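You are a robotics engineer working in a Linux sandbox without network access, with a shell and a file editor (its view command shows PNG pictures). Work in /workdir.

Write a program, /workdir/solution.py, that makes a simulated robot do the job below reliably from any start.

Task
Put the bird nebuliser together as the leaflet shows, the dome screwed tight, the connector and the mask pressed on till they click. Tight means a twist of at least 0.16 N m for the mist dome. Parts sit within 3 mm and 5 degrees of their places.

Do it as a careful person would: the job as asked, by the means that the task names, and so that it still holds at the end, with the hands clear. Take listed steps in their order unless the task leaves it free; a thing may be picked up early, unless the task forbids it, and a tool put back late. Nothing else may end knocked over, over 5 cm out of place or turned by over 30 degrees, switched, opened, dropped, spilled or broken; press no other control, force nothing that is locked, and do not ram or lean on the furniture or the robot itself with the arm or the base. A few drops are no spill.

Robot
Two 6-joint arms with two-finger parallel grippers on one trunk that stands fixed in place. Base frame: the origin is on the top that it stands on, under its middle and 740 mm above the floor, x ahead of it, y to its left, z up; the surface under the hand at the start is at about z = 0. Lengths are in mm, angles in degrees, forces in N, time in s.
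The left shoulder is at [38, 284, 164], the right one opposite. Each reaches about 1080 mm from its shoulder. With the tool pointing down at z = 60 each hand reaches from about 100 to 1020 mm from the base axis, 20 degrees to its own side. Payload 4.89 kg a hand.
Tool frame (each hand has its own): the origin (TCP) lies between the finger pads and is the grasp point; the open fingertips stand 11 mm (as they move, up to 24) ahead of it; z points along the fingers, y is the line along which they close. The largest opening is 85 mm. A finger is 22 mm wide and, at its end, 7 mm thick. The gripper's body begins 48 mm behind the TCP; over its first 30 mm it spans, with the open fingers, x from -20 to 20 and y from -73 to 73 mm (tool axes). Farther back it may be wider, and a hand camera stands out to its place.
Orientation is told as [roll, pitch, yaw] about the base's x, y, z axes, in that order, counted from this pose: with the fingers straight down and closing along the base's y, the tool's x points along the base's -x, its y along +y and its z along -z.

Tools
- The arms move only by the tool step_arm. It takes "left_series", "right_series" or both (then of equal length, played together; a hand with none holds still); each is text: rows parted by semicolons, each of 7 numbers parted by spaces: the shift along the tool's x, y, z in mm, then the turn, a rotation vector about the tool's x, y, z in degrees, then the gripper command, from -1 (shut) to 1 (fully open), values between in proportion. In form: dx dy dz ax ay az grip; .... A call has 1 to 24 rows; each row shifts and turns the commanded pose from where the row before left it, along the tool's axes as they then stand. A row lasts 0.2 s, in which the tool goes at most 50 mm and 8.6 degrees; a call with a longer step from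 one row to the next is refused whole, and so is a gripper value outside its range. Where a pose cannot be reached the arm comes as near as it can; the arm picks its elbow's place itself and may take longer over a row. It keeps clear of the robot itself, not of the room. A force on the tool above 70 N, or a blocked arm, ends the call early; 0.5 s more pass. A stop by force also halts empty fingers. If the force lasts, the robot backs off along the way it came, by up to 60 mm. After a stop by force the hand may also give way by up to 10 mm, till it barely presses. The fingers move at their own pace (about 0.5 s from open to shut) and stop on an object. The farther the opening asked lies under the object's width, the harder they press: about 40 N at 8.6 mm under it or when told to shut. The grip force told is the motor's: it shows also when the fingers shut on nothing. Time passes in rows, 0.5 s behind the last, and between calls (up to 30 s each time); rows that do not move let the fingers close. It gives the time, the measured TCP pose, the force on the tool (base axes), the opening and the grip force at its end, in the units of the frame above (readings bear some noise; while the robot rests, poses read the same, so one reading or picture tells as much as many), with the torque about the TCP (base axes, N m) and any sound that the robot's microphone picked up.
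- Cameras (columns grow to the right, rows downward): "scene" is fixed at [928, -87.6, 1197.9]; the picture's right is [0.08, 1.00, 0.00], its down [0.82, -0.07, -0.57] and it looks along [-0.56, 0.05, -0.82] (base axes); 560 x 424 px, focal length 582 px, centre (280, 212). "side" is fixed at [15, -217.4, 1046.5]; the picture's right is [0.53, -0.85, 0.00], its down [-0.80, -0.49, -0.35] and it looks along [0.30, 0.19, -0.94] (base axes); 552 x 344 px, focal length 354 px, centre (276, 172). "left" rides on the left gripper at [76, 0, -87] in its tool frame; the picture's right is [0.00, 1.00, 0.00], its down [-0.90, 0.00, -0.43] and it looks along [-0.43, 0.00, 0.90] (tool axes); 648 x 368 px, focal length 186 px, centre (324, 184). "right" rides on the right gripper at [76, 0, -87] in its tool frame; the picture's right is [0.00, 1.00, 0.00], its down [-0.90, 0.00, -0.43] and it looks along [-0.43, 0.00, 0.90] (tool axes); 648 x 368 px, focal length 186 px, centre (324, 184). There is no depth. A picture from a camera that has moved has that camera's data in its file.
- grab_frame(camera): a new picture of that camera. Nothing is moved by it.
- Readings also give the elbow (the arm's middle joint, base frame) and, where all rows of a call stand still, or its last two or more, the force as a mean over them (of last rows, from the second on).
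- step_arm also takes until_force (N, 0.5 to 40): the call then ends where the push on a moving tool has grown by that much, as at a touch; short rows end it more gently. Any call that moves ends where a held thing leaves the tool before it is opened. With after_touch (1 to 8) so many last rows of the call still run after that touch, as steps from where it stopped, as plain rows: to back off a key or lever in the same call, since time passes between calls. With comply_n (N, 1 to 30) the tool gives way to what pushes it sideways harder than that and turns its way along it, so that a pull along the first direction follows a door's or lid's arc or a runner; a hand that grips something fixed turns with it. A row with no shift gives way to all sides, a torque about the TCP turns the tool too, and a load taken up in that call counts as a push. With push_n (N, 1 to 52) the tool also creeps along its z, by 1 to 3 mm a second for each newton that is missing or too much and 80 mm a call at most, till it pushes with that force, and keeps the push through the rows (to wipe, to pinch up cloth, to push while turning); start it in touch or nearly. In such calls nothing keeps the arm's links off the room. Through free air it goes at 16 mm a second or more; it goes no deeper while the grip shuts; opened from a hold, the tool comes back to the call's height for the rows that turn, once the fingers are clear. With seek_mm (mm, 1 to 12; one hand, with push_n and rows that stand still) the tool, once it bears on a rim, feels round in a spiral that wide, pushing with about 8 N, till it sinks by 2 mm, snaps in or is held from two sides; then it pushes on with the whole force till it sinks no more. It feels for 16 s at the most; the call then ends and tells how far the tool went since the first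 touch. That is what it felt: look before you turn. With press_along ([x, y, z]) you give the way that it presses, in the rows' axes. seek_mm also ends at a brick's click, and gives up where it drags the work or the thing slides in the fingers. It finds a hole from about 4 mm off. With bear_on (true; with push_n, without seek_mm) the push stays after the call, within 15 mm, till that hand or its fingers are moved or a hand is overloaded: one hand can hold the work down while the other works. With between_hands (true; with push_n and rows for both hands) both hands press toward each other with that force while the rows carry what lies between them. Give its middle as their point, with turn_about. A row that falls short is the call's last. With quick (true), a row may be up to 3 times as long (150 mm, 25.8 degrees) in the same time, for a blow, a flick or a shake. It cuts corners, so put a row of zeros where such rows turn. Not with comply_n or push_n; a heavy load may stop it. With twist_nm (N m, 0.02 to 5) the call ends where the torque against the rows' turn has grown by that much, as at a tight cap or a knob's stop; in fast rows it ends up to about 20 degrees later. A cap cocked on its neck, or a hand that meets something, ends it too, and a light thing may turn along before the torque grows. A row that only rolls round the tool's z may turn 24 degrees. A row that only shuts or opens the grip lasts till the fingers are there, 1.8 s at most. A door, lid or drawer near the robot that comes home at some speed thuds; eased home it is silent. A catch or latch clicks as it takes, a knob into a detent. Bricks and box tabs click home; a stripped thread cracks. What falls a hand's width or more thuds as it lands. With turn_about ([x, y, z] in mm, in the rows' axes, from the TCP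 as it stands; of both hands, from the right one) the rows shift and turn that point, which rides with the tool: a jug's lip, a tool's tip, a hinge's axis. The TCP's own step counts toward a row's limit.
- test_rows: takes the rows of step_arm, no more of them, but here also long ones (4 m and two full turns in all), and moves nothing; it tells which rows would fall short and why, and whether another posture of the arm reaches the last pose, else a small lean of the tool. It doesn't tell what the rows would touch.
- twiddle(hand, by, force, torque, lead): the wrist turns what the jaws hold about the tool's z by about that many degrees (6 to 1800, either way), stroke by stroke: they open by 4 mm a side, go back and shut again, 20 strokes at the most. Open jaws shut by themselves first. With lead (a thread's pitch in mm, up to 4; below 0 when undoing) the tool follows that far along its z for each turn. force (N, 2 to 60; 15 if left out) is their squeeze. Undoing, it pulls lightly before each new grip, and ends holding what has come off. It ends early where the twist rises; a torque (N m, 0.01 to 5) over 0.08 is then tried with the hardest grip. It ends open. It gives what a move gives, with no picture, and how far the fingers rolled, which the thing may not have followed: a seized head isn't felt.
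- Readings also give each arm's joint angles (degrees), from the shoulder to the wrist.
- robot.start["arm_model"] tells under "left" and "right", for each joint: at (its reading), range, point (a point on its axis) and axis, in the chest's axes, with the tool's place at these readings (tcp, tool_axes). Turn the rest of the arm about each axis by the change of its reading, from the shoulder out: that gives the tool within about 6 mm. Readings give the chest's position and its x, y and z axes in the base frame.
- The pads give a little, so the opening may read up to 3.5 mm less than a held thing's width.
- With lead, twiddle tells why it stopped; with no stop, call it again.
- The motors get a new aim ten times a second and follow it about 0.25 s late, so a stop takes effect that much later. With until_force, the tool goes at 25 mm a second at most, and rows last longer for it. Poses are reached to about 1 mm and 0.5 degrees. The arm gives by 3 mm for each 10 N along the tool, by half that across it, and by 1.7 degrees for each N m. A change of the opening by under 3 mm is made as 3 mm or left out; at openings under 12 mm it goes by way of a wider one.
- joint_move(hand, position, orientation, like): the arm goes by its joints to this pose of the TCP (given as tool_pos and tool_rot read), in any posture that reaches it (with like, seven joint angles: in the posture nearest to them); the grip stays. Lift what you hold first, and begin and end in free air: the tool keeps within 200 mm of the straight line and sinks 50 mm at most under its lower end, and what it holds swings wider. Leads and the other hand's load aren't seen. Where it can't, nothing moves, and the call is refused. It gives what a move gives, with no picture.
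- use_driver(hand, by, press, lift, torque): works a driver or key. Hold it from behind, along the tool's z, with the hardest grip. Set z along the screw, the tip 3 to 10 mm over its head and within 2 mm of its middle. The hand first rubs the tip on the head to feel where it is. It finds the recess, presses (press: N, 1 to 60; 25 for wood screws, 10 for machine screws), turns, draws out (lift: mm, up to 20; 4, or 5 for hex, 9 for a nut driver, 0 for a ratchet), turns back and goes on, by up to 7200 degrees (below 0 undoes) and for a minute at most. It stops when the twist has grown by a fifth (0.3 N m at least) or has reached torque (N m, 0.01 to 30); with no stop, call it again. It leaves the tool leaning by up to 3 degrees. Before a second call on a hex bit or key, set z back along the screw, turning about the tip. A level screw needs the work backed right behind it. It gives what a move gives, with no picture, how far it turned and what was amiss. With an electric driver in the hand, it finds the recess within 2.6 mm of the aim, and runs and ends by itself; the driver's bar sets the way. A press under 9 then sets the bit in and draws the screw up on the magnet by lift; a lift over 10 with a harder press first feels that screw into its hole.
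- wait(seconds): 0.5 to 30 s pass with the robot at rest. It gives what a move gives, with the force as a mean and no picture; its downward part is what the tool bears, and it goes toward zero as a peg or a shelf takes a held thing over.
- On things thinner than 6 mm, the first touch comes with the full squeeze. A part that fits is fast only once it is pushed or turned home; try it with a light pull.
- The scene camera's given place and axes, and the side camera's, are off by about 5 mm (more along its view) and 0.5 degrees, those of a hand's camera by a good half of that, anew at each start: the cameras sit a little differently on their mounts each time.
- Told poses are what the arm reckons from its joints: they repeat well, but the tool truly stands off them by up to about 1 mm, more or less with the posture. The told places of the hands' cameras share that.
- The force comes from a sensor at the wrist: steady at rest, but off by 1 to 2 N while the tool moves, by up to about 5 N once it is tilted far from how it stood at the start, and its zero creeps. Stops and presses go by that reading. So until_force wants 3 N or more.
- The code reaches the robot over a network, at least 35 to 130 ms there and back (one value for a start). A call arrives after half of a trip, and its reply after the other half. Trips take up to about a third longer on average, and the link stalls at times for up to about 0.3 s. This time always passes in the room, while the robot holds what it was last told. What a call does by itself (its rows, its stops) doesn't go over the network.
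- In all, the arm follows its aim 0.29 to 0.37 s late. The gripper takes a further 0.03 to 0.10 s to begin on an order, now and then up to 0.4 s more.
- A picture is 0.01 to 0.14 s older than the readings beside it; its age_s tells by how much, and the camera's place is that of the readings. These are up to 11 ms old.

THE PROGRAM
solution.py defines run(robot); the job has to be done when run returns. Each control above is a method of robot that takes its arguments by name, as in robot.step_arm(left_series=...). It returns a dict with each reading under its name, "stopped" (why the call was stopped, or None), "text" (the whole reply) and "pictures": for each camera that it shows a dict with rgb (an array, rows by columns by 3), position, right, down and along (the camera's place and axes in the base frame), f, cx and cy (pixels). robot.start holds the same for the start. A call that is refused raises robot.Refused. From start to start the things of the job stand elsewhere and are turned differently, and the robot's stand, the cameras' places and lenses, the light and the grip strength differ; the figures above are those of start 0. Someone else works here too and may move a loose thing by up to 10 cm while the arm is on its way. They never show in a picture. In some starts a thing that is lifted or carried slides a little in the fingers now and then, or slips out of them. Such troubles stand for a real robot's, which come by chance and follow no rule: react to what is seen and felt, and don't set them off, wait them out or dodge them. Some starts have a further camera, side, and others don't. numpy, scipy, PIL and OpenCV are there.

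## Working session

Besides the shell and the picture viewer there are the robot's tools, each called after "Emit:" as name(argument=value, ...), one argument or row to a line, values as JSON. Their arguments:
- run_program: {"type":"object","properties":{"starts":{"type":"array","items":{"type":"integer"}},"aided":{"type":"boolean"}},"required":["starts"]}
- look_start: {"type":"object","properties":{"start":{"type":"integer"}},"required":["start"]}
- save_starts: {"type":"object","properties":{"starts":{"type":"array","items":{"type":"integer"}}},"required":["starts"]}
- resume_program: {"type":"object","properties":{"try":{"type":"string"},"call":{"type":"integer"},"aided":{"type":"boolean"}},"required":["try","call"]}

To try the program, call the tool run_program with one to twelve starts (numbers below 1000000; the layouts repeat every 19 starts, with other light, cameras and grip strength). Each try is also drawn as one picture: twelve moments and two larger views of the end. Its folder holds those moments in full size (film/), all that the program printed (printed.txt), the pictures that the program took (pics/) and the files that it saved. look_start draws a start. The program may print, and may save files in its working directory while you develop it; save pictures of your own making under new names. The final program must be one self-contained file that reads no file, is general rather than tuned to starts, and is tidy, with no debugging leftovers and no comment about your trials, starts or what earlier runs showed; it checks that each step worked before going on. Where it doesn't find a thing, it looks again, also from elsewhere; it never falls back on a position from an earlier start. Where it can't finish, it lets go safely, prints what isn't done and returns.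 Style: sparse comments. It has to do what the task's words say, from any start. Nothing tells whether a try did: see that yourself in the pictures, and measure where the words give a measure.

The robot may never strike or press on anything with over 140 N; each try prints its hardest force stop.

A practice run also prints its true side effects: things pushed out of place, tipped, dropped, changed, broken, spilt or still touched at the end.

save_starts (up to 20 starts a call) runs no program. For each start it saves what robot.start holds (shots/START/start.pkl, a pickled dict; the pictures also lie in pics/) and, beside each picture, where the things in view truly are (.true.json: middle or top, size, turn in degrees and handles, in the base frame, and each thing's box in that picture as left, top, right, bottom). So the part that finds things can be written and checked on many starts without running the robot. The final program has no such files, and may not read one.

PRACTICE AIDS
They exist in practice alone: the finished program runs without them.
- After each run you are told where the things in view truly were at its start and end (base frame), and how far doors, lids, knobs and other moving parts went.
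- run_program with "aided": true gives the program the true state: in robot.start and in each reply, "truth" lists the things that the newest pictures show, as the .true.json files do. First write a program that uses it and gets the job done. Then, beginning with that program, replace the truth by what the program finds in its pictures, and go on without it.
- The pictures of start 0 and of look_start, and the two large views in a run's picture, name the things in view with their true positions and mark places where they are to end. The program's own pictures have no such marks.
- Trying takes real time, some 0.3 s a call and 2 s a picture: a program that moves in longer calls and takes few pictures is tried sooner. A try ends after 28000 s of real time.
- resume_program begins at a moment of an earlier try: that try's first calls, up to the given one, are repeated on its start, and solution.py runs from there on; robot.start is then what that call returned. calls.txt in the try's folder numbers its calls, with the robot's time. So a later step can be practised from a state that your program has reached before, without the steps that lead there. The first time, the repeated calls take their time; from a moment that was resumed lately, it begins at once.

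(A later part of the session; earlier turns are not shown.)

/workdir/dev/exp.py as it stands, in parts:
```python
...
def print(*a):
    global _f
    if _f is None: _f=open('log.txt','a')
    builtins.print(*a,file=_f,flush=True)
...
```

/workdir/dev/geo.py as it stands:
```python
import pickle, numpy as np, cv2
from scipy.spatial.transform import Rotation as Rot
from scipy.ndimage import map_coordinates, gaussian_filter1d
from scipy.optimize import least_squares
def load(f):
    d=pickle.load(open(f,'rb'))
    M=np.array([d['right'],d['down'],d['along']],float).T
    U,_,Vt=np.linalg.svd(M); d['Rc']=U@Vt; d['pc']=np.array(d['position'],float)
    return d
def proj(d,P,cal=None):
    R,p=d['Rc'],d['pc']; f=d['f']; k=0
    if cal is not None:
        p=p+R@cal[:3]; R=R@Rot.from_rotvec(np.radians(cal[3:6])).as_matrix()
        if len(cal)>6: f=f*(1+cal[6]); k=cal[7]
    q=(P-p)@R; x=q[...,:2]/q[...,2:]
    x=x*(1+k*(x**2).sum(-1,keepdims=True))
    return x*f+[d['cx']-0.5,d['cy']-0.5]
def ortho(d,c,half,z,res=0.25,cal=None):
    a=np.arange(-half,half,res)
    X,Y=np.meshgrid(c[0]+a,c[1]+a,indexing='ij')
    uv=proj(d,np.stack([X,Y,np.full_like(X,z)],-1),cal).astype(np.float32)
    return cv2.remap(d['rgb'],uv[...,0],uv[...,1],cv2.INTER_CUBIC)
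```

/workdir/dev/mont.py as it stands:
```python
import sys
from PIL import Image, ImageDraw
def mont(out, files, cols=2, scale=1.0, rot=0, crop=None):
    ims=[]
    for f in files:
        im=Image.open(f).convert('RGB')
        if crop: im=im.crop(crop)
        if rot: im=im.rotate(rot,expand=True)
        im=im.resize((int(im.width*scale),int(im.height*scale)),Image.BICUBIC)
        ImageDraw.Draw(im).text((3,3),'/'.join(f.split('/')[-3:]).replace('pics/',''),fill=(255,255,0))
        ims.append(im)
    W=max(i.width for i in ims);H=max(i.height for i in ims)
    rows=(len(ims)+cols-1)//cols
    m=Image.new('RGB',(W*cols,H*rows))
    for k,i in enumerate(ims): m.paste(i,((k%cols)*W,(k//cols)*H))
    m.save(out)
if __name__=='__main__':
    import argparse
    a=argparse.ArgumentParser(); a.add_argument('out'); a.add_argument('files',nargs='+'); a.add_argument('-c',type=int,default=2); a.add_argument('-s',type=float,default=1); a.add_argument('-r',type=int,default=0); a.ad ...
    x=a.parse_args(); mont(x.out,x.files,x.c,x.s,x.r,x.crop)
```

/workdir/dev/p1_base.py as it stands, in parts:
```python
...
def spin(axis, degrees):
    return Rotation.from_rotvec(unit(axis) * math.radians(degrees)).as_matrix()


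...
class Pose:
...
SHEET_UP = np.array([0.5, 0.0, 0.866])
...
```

View /workdir/tmp/a.png

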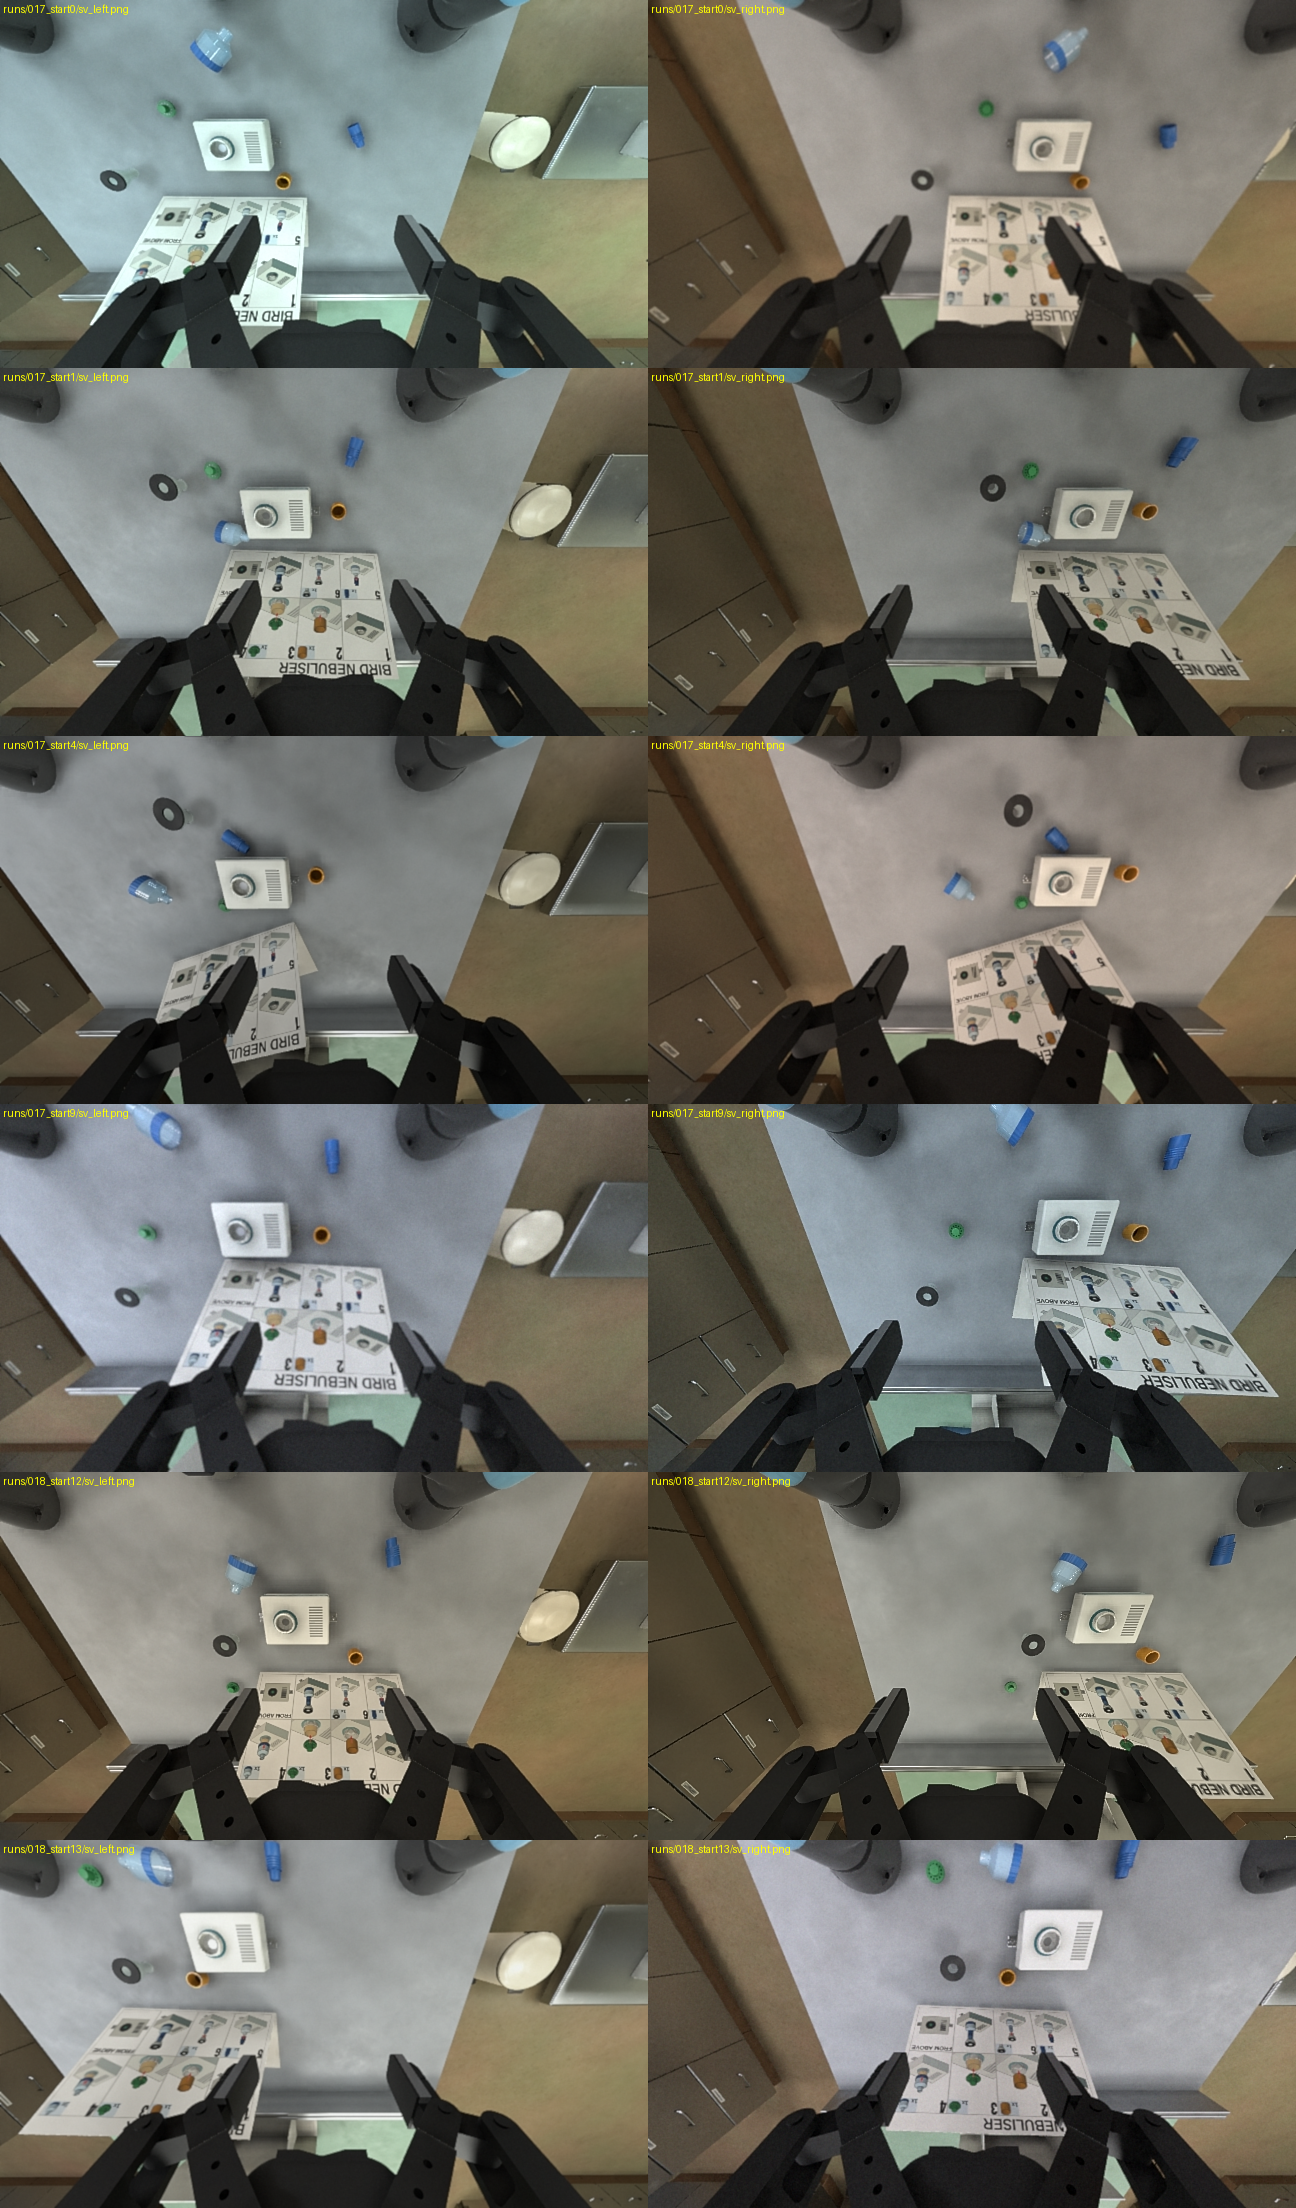

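```bash
cd /workdir; ls runs/0{06,07,08,09,10,11,13,15,16}_start0/*.png | tr '\n' ' '; python3 dev/mont.py tmp/a.png runs/012_start0/{dome_pre0,dome_at0,dome_lift0,dome_pre1,dome_at1,dome_lift1,over,in,done}.png runs/014_start0/{ctor_pre1,ctor_at1,ctor_lift1,over,in40,done}.png runs/015_start0/{mask_pre1,mask_at1,mask_lift1,over,in30,done}.png -c 3 -s 1.2 --crop 124 20 524 340
```

```text
runs/006_start0/baffle_0.png runs/006_start0/baffle_1.png runs/006_start0/baffle_own.png runs/006_start0/cup_0.png runs/006_start0/cup_1.png runs/006_start0/cup_own.png runs/006_start0/film.png runs/006_start0/grip_a_0.png runs/006_start0/grip_a_own.png runs/006_start0/grip_b_0.png runs/006_start0/grip_b_own.png runs/006_start0/mask_0.png runs/006_start0/mask_1.png runs/006_start0/mask_own.png runs/007_start0/cup_done.png runs/007_start0/cup_in.png runs/007_start0/cup_over.png runs/007_start0/film.png runs/007_start0/fle_done.png runs/007_start0/fle_in.png runs/007_start0/fle_over.png runs/007_start0/x.png runs/008_start0/film.png runs/009_start0/cup_done.png runs/009_start0/cup_in.png runs/009_start0/film.png runs/009_start0/fle_done.png runs/009_start0/fle_in.png runs/009_start0/x.png runs/010_start0/film.png runs/010_start0/x.png runs/011_start0/dome_at0.png runs/011_start0/dome_at1.png runs/011_start0/dome_lift0.png runs/011_start0/dome_lift1.png runs/011_start0/dome_pre0.png runs/011_start0/dome_pre1.png runs/011_start0/dome_put.png runs/011_start0/done.png runs/011_start0/done2.png runs/011_start0/film.png runs/011_start0/in.png runs/011_start0/over.png runs/011_start0/sc.png runs/011_start0/x.png runs/013_start0/film.png runs/013_start0/tw0.png runs/013_start0/tw1.png runs/013_start0/tw2.png runs/013_start0/tw3.png runs/013_start0/tw4.png runs/013_start0/tw5.png runs/013_start0/tw6.png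 runs/013_start0/tw7.png runs/015_start0/done.png runs/015_start0/film.png runs/015_start0/in12.png runs/015_start0/in20.png runs/015_start0/in30.png runs/015_start0/in40.png runs/015_start0/in6.png runs/015_start0/mask_at1.png runs/015_start0/mask_lift1.png runs/015_start0/mask_pre1.png runs/015_start0/over.png runs/015_start0/sc.png runs/015_start0/x.png runs/016_start0/film.png runs/016_start0/x.png 
```

View /workdir/tmp/a.png

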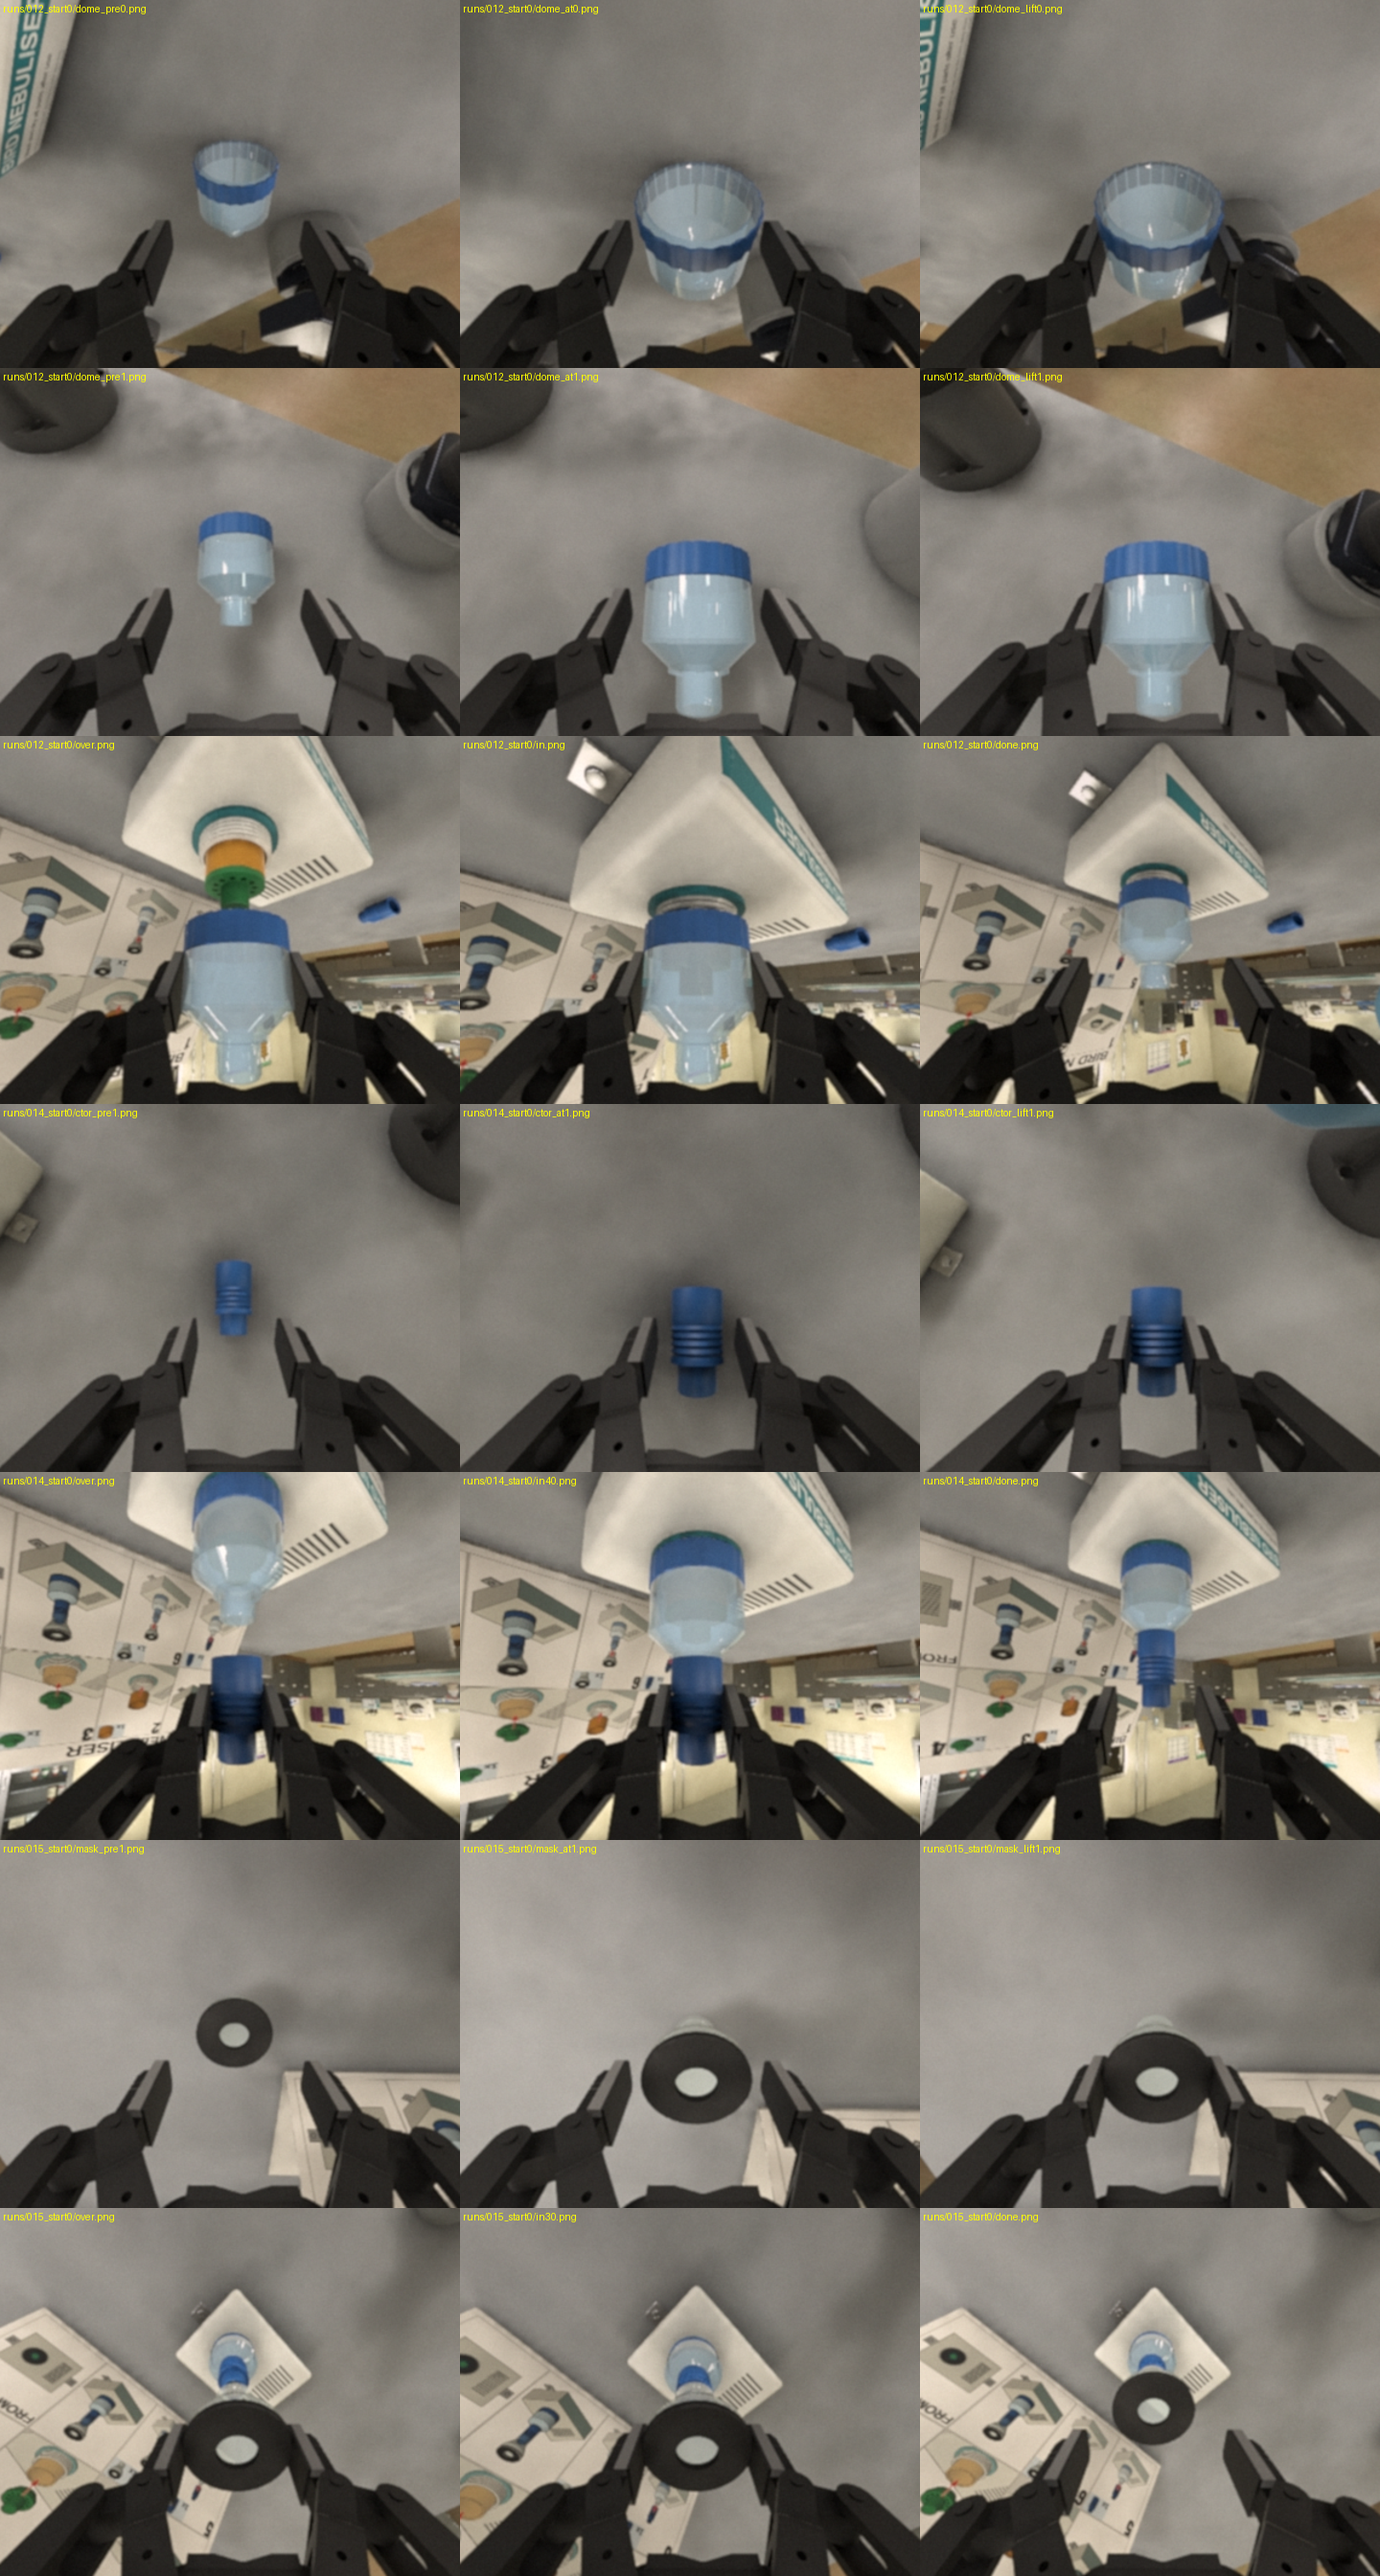

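```bash
cd /workdir; cat > tmp/col.py <<'E'
import sys,glob; sys.path.insert(0,'/workdir/dev')
from geo import *
import re
def rays(d):
    v,u=np.mgrid[:368,:648]
    return np.stack([(u-323.5)/186,(v-183.5)/186,np.ones_like(u)],-1)@d['Rc'].T
rows={}
ims=[]
for k in range(19):
  for h in('left','right'):
    d=load(glob.glob(f'/workdir/runs/01[78]_start{k}/sv_{h}.pkl')[0])
    r=rays(d); P=d['pc']-r*(d['pc'][2]/r[...,2:])
    tab=(r[...,2]<0)&(P[...,0]>50)&(P[...,0]<450)&(abs(P[...,1])<450); tab[215:]=False
    rgb=d['rgb'].astype(float); w=np.median(rgb[tab],0)
    n=cv2.GaussianBlur((rgb+3)/(w+3),(0,0),0.7); l=np.log(n)
    br=l[...,2]-l[...,0]; g=l[...,1]-(l[...,0]+l[...,2])/2; lum=n.mean(-1)
    s='%2d %s w%s tab br %.2f %.2f g %.2f %.2f lum %.2f %.2f'%(k,h[0],w.astype(int),*np.percentile(br[tab],[5,95]),*np.percentile(g[tab],[5,95]),*np.percentile(lum[tab],[3,80]))
    for t in d['truth']:
        a,b,c,e=t['box']; sl=np.s_[max(b,0):e,max(a,0):c]; nm=t['name'][-4:]
        if br[sl].size==0: continue
        if nm==' cup': s+=' | cup %.2f'%np.percentile(-br[sl],75)
        if nm=='ffle': s+=' | baf %.2f'%np.percentile(g[sl],75)
        if nm=='dome': s+=' | dome %.2f %.2f'%tuple(np.percentile(br[sl],[65,97]))
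        if nm=='ctor': s+=' | con %.2f'%np.percentile(br[sl],80)
        if nm=='mask': s+=' | mask %.2f'%np.percentile(lum[sl],10)
    print(s)
    if k in(0,9,12,13): ims.append(np.clip(np.stack([128-br*250,128+g*400,128+br*250],-1),0,255).astype(np.uint8))
from PIL import Image
Image.fromarray(np.vstack([np.hstack(ims[i:i+2]) for i in range(0,8,2)])).save('tmp/a.png')
E
python3 tmp/col.py
```

```text
Traceback (most recent call last):
  File "/workdir/tmp/col.py", line 19, in <module>
    a,b,c,e=t['box']; sl=np.s_[max(b,0):e,max(a,0):c]; nm=t['name'][-4:]
            ~^^^^^^^
KeyError: 'box'
```

View /workdir/tmp/a.png

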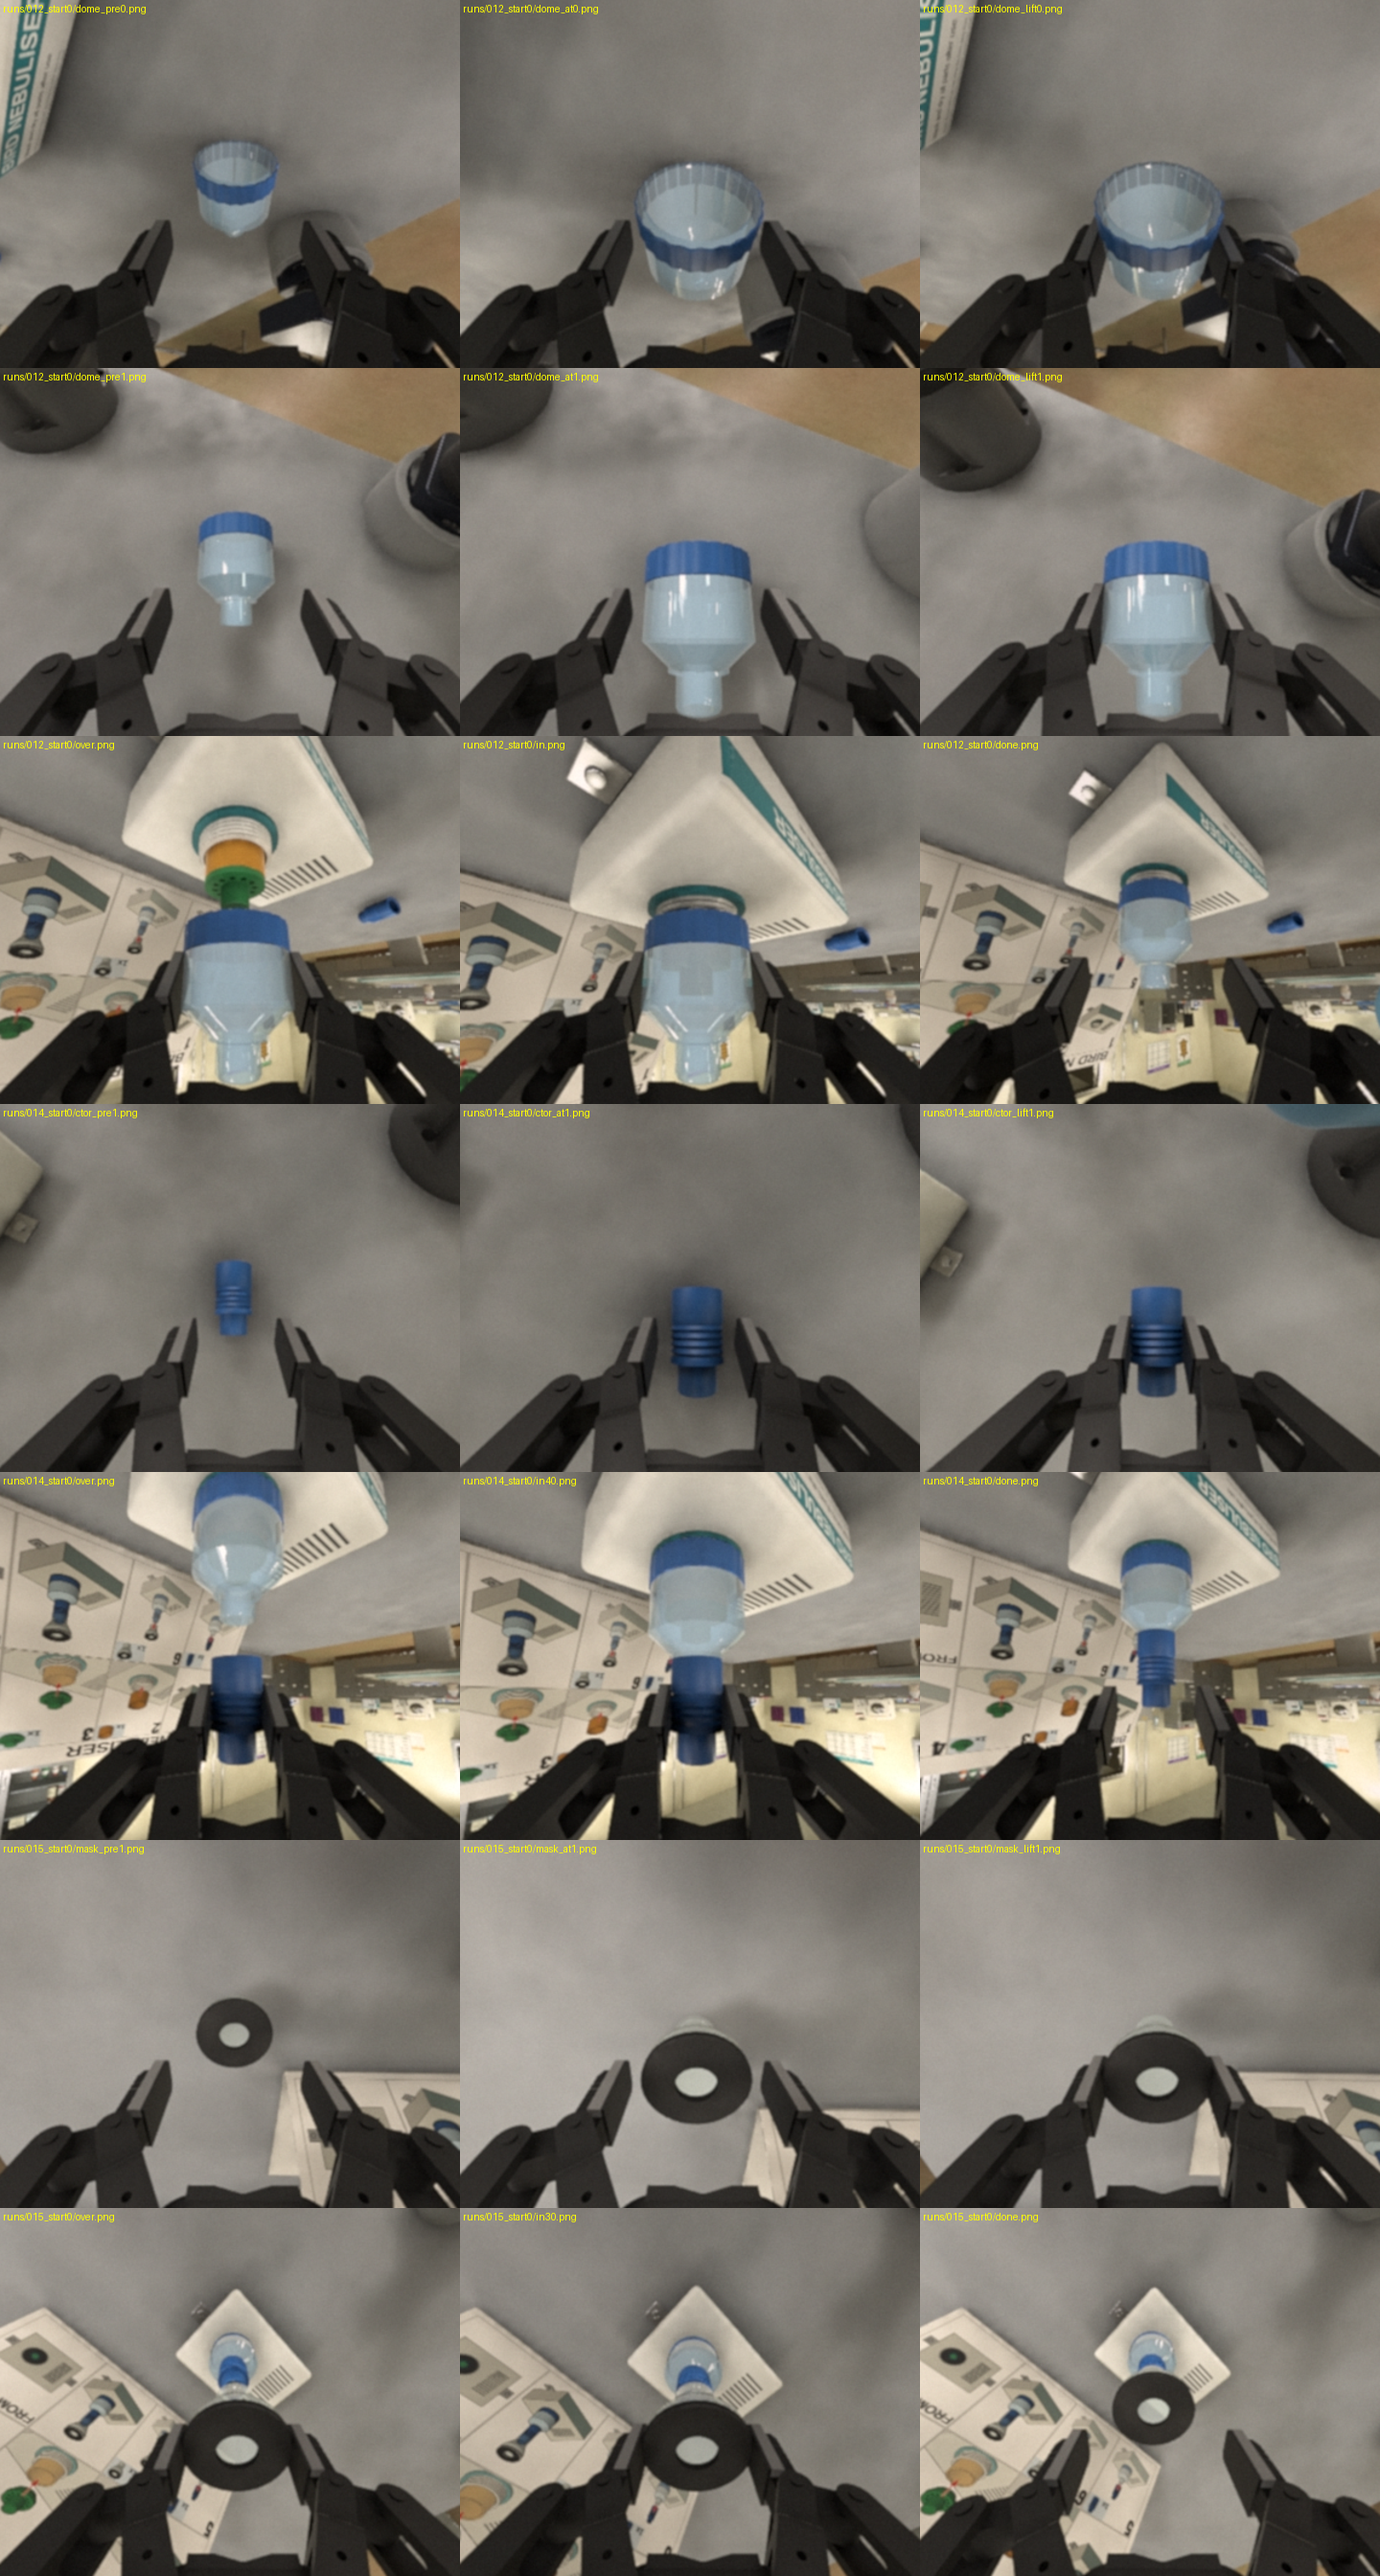

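```bash
cd /workdir; python3 - <<'E'
s=open('tmp/col.py').read()
s=s.replace("a,b,c,e=t['box'];","uv=proj(d,np.array(t['centre'])+np.array([[i,j,k_] for i in(-1,1) for j in(-1,1) for k_ in(-1,1)])*max(t['size'])*0.42); a,b=uv.min(0).astype(int); c,e=uv.max(0).astype(int)+1;")
s=s.replace("Image.fromarray(np.vstack([np.hstack(ims[i:i+2]) for i in range(0,8,2)]))","Image.fromarray(np.vstack([np.hstack([m[:260] for m in ims[i:i+2]]) for i in range(0,8,2)]))")
open('tmp/col.py','w').write(s)
E
python3 tmp/col.py && echo ok
```

```text
 0 l w[136 158 161] tab br -0.05 0.02 g -0.01 0.02 lum 0.38 1.08 | cup 1.63 | baf 0.27 | dome 0.20 0.80 | con 0.79 | mask 0.48
 0 r w[133 129 122] tab br -0.06 0.01 g -0.01 0.01 lum 0.40 1.07 | cup 1.20 | baf 0.56 | dome 0.18 0.85 | con 0.76 | mask 0.44
 1 l w[133 141 140] tab br -0.06 0.01 g -0.01 0.01 lum 0.42 1.08 | cup 1.96 | baf 0.34 | dome 0.20 0.81 | con 0.85 | mask 0.40
 1 r w[112 114 109] tab br -0.06 0.01 g -0.01 0.01 lum 0.40 1.08 | cup 1.28 | baf 0.57 | dome 0.19 0.80 | con 0.82 | mask 0.35
 2 l w[153 159 168] tab br -0.06 0.02 g -0.01 0.02 lum 0.41 1.07 | cup 1.88 | baf 0.28 | dome 0.13 0.82 | con 0.81 | mask 0.41
 2 r w[144 151 157] tab br -0.05 0.02 g -0.01 0.01 lum 0.40 1.06 | cup 1.02 | baf 0.49 | dome 0.22 0.85 | con 0.61 | mask 0.41
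 3 l w[157 159 159] tab br -0.06 0.02 g -0.00 0.02 lum 0.40 1.13 | cup 1.75 | baf 0.25 | dome 0.19 0.90 | con 0.80 | mask 0.44
 3 r w[165 173 175] tab br -0.06 0.02 g -0.01 0.02 lum 0.41 1.09 | cup 1.20 | baf 0.53 | dome 0.24 0.99 | con 0.75 | mask 0.38
 4 l w[124 129 128] tab br -0.05 0.02 g -0.02 0.01 lum 0.40 1.12 | cup 2.12 | baf 0.13 | dome 0.18 0.78 | con 0.85 | mask 0.44
 4 r w[145 136 129] tab br -0.06 0.01 g -0.01 0.02 lum 0.39 1.09 | cup 1.24 | baf 0.49 | dome 0.23 0.91 | con 0.80 | mask 0.37
 5 l w[144 150 144] tab br -0.05 0.01 g -0.01 0.01 lum 0.40 1.07 | cup 1.87 | baf 0.30 | dome 0.17 0.71 | con 0.87 | mask 0.39
 5 r w[133 135 126] tab br -0.05 0.02 g -0.01 0.01 lum 0.40 1.07 | cup 1.23 | baf 0.54 | dome 0.24 0.77 | con 0.82 | mask 0.36
 6 l w[133 136 133] tab br -0.07 0.01 g -0.01 0.01 lum 0.39 1.09 | cup 1.87 | baf 0.28 | dome 0.10 0.47 | con 0.86 | mask 0.41
 6 r w[132 148 154] tab br -0.07 0.02 g -0.01 0.02 lum 0.40 1.07 | cup 1.28 | baf 0.55 | dome 0.21 0.79 | con 0.82 | mask 0.35
 7 l w[162 163 158] tab br -0.05 0.02 g -0.01 0.01 lum 0.41 1.09 | cup 1.92 | baf 0.54 | dome 0.20 0.79 | con 0.85 | mask 0.40
 7 r w[151 156 156] tab br -0.05 0.02 g -0.01 0.01 lum 0.40 1.09 | cup 1.19 | baf 0.40 | dome 0.19 0.74 | con 0.80 | mask 0.35
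 8 l w[157 159 154] tab br -0.04 0.02 g -0.01 0.01 lum 0.41 1.09 | cup 1.62 | baf 0.37 | dome 0.21 0.86 | con 0.81 | mask 0.48
 8 r w[167 162 157] tab br -0.04 0.02 g -0.01 0.02 lum 0.41 1.05 | cup 1.16 | baf 0.52 | dome 0.17 0.77 | con 0.70 | mask 0.41
 9 l w[138 146 158] tab br -0.09 0.02 g -0.01 0.02 lum 0.39 1.12 | cup 2.19 | baf 0.26 | dome 0.17 0.71 | con 0.83 | mask 0.51
 9 r w[117 129 137] tab br -0.10 0.02 g -0.01 0.02 lum 0.40 1.10 | cup 1.30 | baf 0.53 | dome 0.22 1.06 | con 0.83 | mask 0.42
10 l w[112 114 109] tab br -0.06 0.02 g -0.02 0.02 lum 0.40 1.10 | cup 1.88 | baf 0.49 | dome 0.18 0.82 | con 0.90 | mask 0.40
10 r w[113 117 112] tab br -0.05 0.02 g -0.01 0.02 lum 0.39 1.09 | cup 1.27 | baf 0.56 | dome 0.24 0.87 | con 0.87 | mask 0.36
11 l w[136 147 150] tab br -0.07 0.03 g -0.01 0.02 lum 0.39 1.09 | cup 1.45 | baf 0.38 | dome 0.22 0.91 | con 0.86 | mask 0.38
11 r w[120 129 133] tab br -0.07 0.02 g -0.01 0.02 lum 0.39 1.09 | cup 1.26 | baf 0.57 | dome 0.19 0.89 | con 0.86 | mask 0.35
12 l w[136 134 125] tab br -0.06 0.01 g -0.01 0.01 lum 0.37 1.11 | cup 1.61 | baf 0.36 | dome 0.22 0.87 | con 0.84 | mask 0.43
12 r w[132 133 125] tab br -0.06 0.01 g -0.01 0.01 lum 0.39 1.10 | cup 1.30 | baf 0.28 | dome 0.21 0.92 | con 0.78 | mask 0.39
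13 l w[154 158 157] tab br -0.05 0.03 g -0.01 0.01 lum 0.41 1.08 | cup 1.02 | baf 0.35 | dome 0.18 0.70 | con 0.83 | mask 0.47
13 r w[152 153 158] tab br -0.05 0.03 g -0.01 0.02 lum 0.40 1.08 | cup 1.77 | baf 0.51 | dome 0.23 0.99 | con 0.79 | mask 0.42
14 l w[153 150 142] tab br -0.04 0.02 g -0.01 0.01 lum 0.40 1.17 | cup 1.76 | baf 0.62 | dome 0.18 0.64 | con 0.89 | mask 0.45
14 r w[138 135 127] tab br -0.04 0.02 g -0.01 0.02 lum 0.39 1.07 | cup 1.25 | baf 0.50 | dome 0.20 0.73 | con 0.78 | mask 0.36
15 l w[137 142 137] tab br -0.05 0.02 g -0.01 0.01 lum 0.38 1.08 | cup 1.76 | baf 0.28 | dome 0.17 0.76 | con 0.84 | mask 0.39
15 r w[137 136 131] tab br -0.05 0.01 g -0.01 0.01 lum 0.39 1.08 | cup 1.22 | baf 0.57 | dome 0.21 0.88 | con 0.73 | mask 0.40
16 l w[150 153 151] tab br -0.08 0.02 g -0.01 0.02 lum 0.42 1.06 | cup 1.13 | baf 0.44 | dome 0.19 0.77 | con 0.77 | mask 0.46
16 r w[179 180 174] tab br -0.08 0.02 g -0.01 0.02 lum 0.41 1.06 | cup 1.77 | baf 0.56 | dome 0.21 0.83 | con 0.71 | mask 0.42
17 l w[145 145 142] tab br -0.08 0.02 g -0.01 0.03 lum 0.40 1.13 | cup 1.99 | baf 0.57 | dome 0.22 0.85 | con 0.86 | mask 0.43
17 r w[124 133 133] tab br -0.08 0.03 g -0.00 0.03 lum 0.40 1.09 | cup 1.36 | baf 0.57 | dome 0.24 0.98 | con 0.83 | mask 0.37
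18 l w[117 123 119] tab br -0.06 0.02 g -0.02 0.01 lum 0.37 1.08 | cup 2.11 | baf 0.42 | dome 0.19 0.90 | con 0.81 | mask 0.47
18 r w[118 121 118] tab br -0.07 0.01 g -0.01 0.02 lum 0.39 1.08 | cup 1.67 | baf 0.49 | dome 0.22 0.95 | con 0.82 | mask 0.42
ok
```

```bash
cd /workdir; cat > tmp/sheet.py <<'E'
import sys,glob; sys.path.insert(0,'/workdir/dev')
from geo import *
exec(open('/workdir/dev/p1_base.py').read())
def rect(d,pose,cal=None):
    up,sd=np.meshgrid(np.arange(325,-20,-.5),np.arange(230,-230,-.5),indexing='ij')
    P=pose@(up[...,None]*SHEET_UP+sd[...,None]*Y)
    uv=proj(d,P,cal).astype(np.float32)
    return cv2.remap(d['rgb'],uv[...,0],uv[...,1],cv2.INTER_CUBIC)
ims=[]
cal=np.load('dev/cal0_right.npy')
pose=Pose(np.array([486,-61.5,0]),spin(Z,-1))
for n in ('leaf0','leaf3'): ims.append(rect(load(f'runs/004_start0/{n}.pkl'),pose,cal))
for k,h in((3,'right'),(8,'left')):
    d=load(glob.glob(f'/workdir/runs/01[78]_start{k}/up_{h}.pkl')[0]); t=[t for t in d['truth'] if t['name']=='leaflet' and t['centre'][0]<700][0]
    R=spin(Z,t['yaw']+90); ims.append(rect(d,Pose(np.array(t['centre'])*[1,1,0]-R@(96.5*X),R)))
for im in ims:
    for s in range(-200,201,50): cv2.putText(im,str(s),(int((230-s)*2)-10,685),0,0.45,(255,0,0)); cv2.line(im,(int((230-s)*2),655),(int((230-s)*2),670),(255,0,0))
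    for u in range(0,301,50): cv2.putText(im,str(u),(0,int((325-u)*2)),0,0.45,(255,0,0)); cv2.line(im,(25,int((325-u)*2)),(38,int((325-u)*2)),(255,0,0))
from PIL import Image
Image.fromarray(np.vstack([np.hstack(ims[:2]),np.hstack(ims[2:])])).save('tmp/a.png')
for im in ims[:1]+ims[2:]:
  n=(im.astype(float)+3); w=np.median(n[100:600,100:800].reshape(-1,3),0); l=np.log(cv2.GaussianBlur(n/w,(0,0),3))
  for nm,m in (('or',l[...,0]-l[...,2]>0.7),('gr',l[...,1]-(l[...,0]+l[...,2])/2>0.35),('bl',l[...,2]-l[...,0]>0.55)):
    c,_,st,ce=cv2.connectedComponentsWithStats(m.astype(np.uint8))
    print(nm,[(round(230-ce[i][0]/2),round(325-ce[i][1]/2),int(st[i][4]/4)) for i in range(1,c) if st[i][4]>150])
E
python3 tmp/sheet.py
```

```text
or [(16, 261, 196), (224, 251, 62), (51, 205, 547)]
gr [(-86, 260, 151), (-50, 205, 295)]
bl [(117, 127, 63), (-60, 87, 65)]
or [(221, 302, 192), (14, 261, 248), (49, 206, 591)]
gr [(-86, 260, 210), (-51, 206, 351)]
bl [(114, 131, 104), (-59, 90, 84)]
or [(13, 260, 251), (49, 203, 629)]
gr [(-88, 259, 206), (-53, 204, 340)]
bl [(115, 126, 81), (-61, 85, 42)]
```

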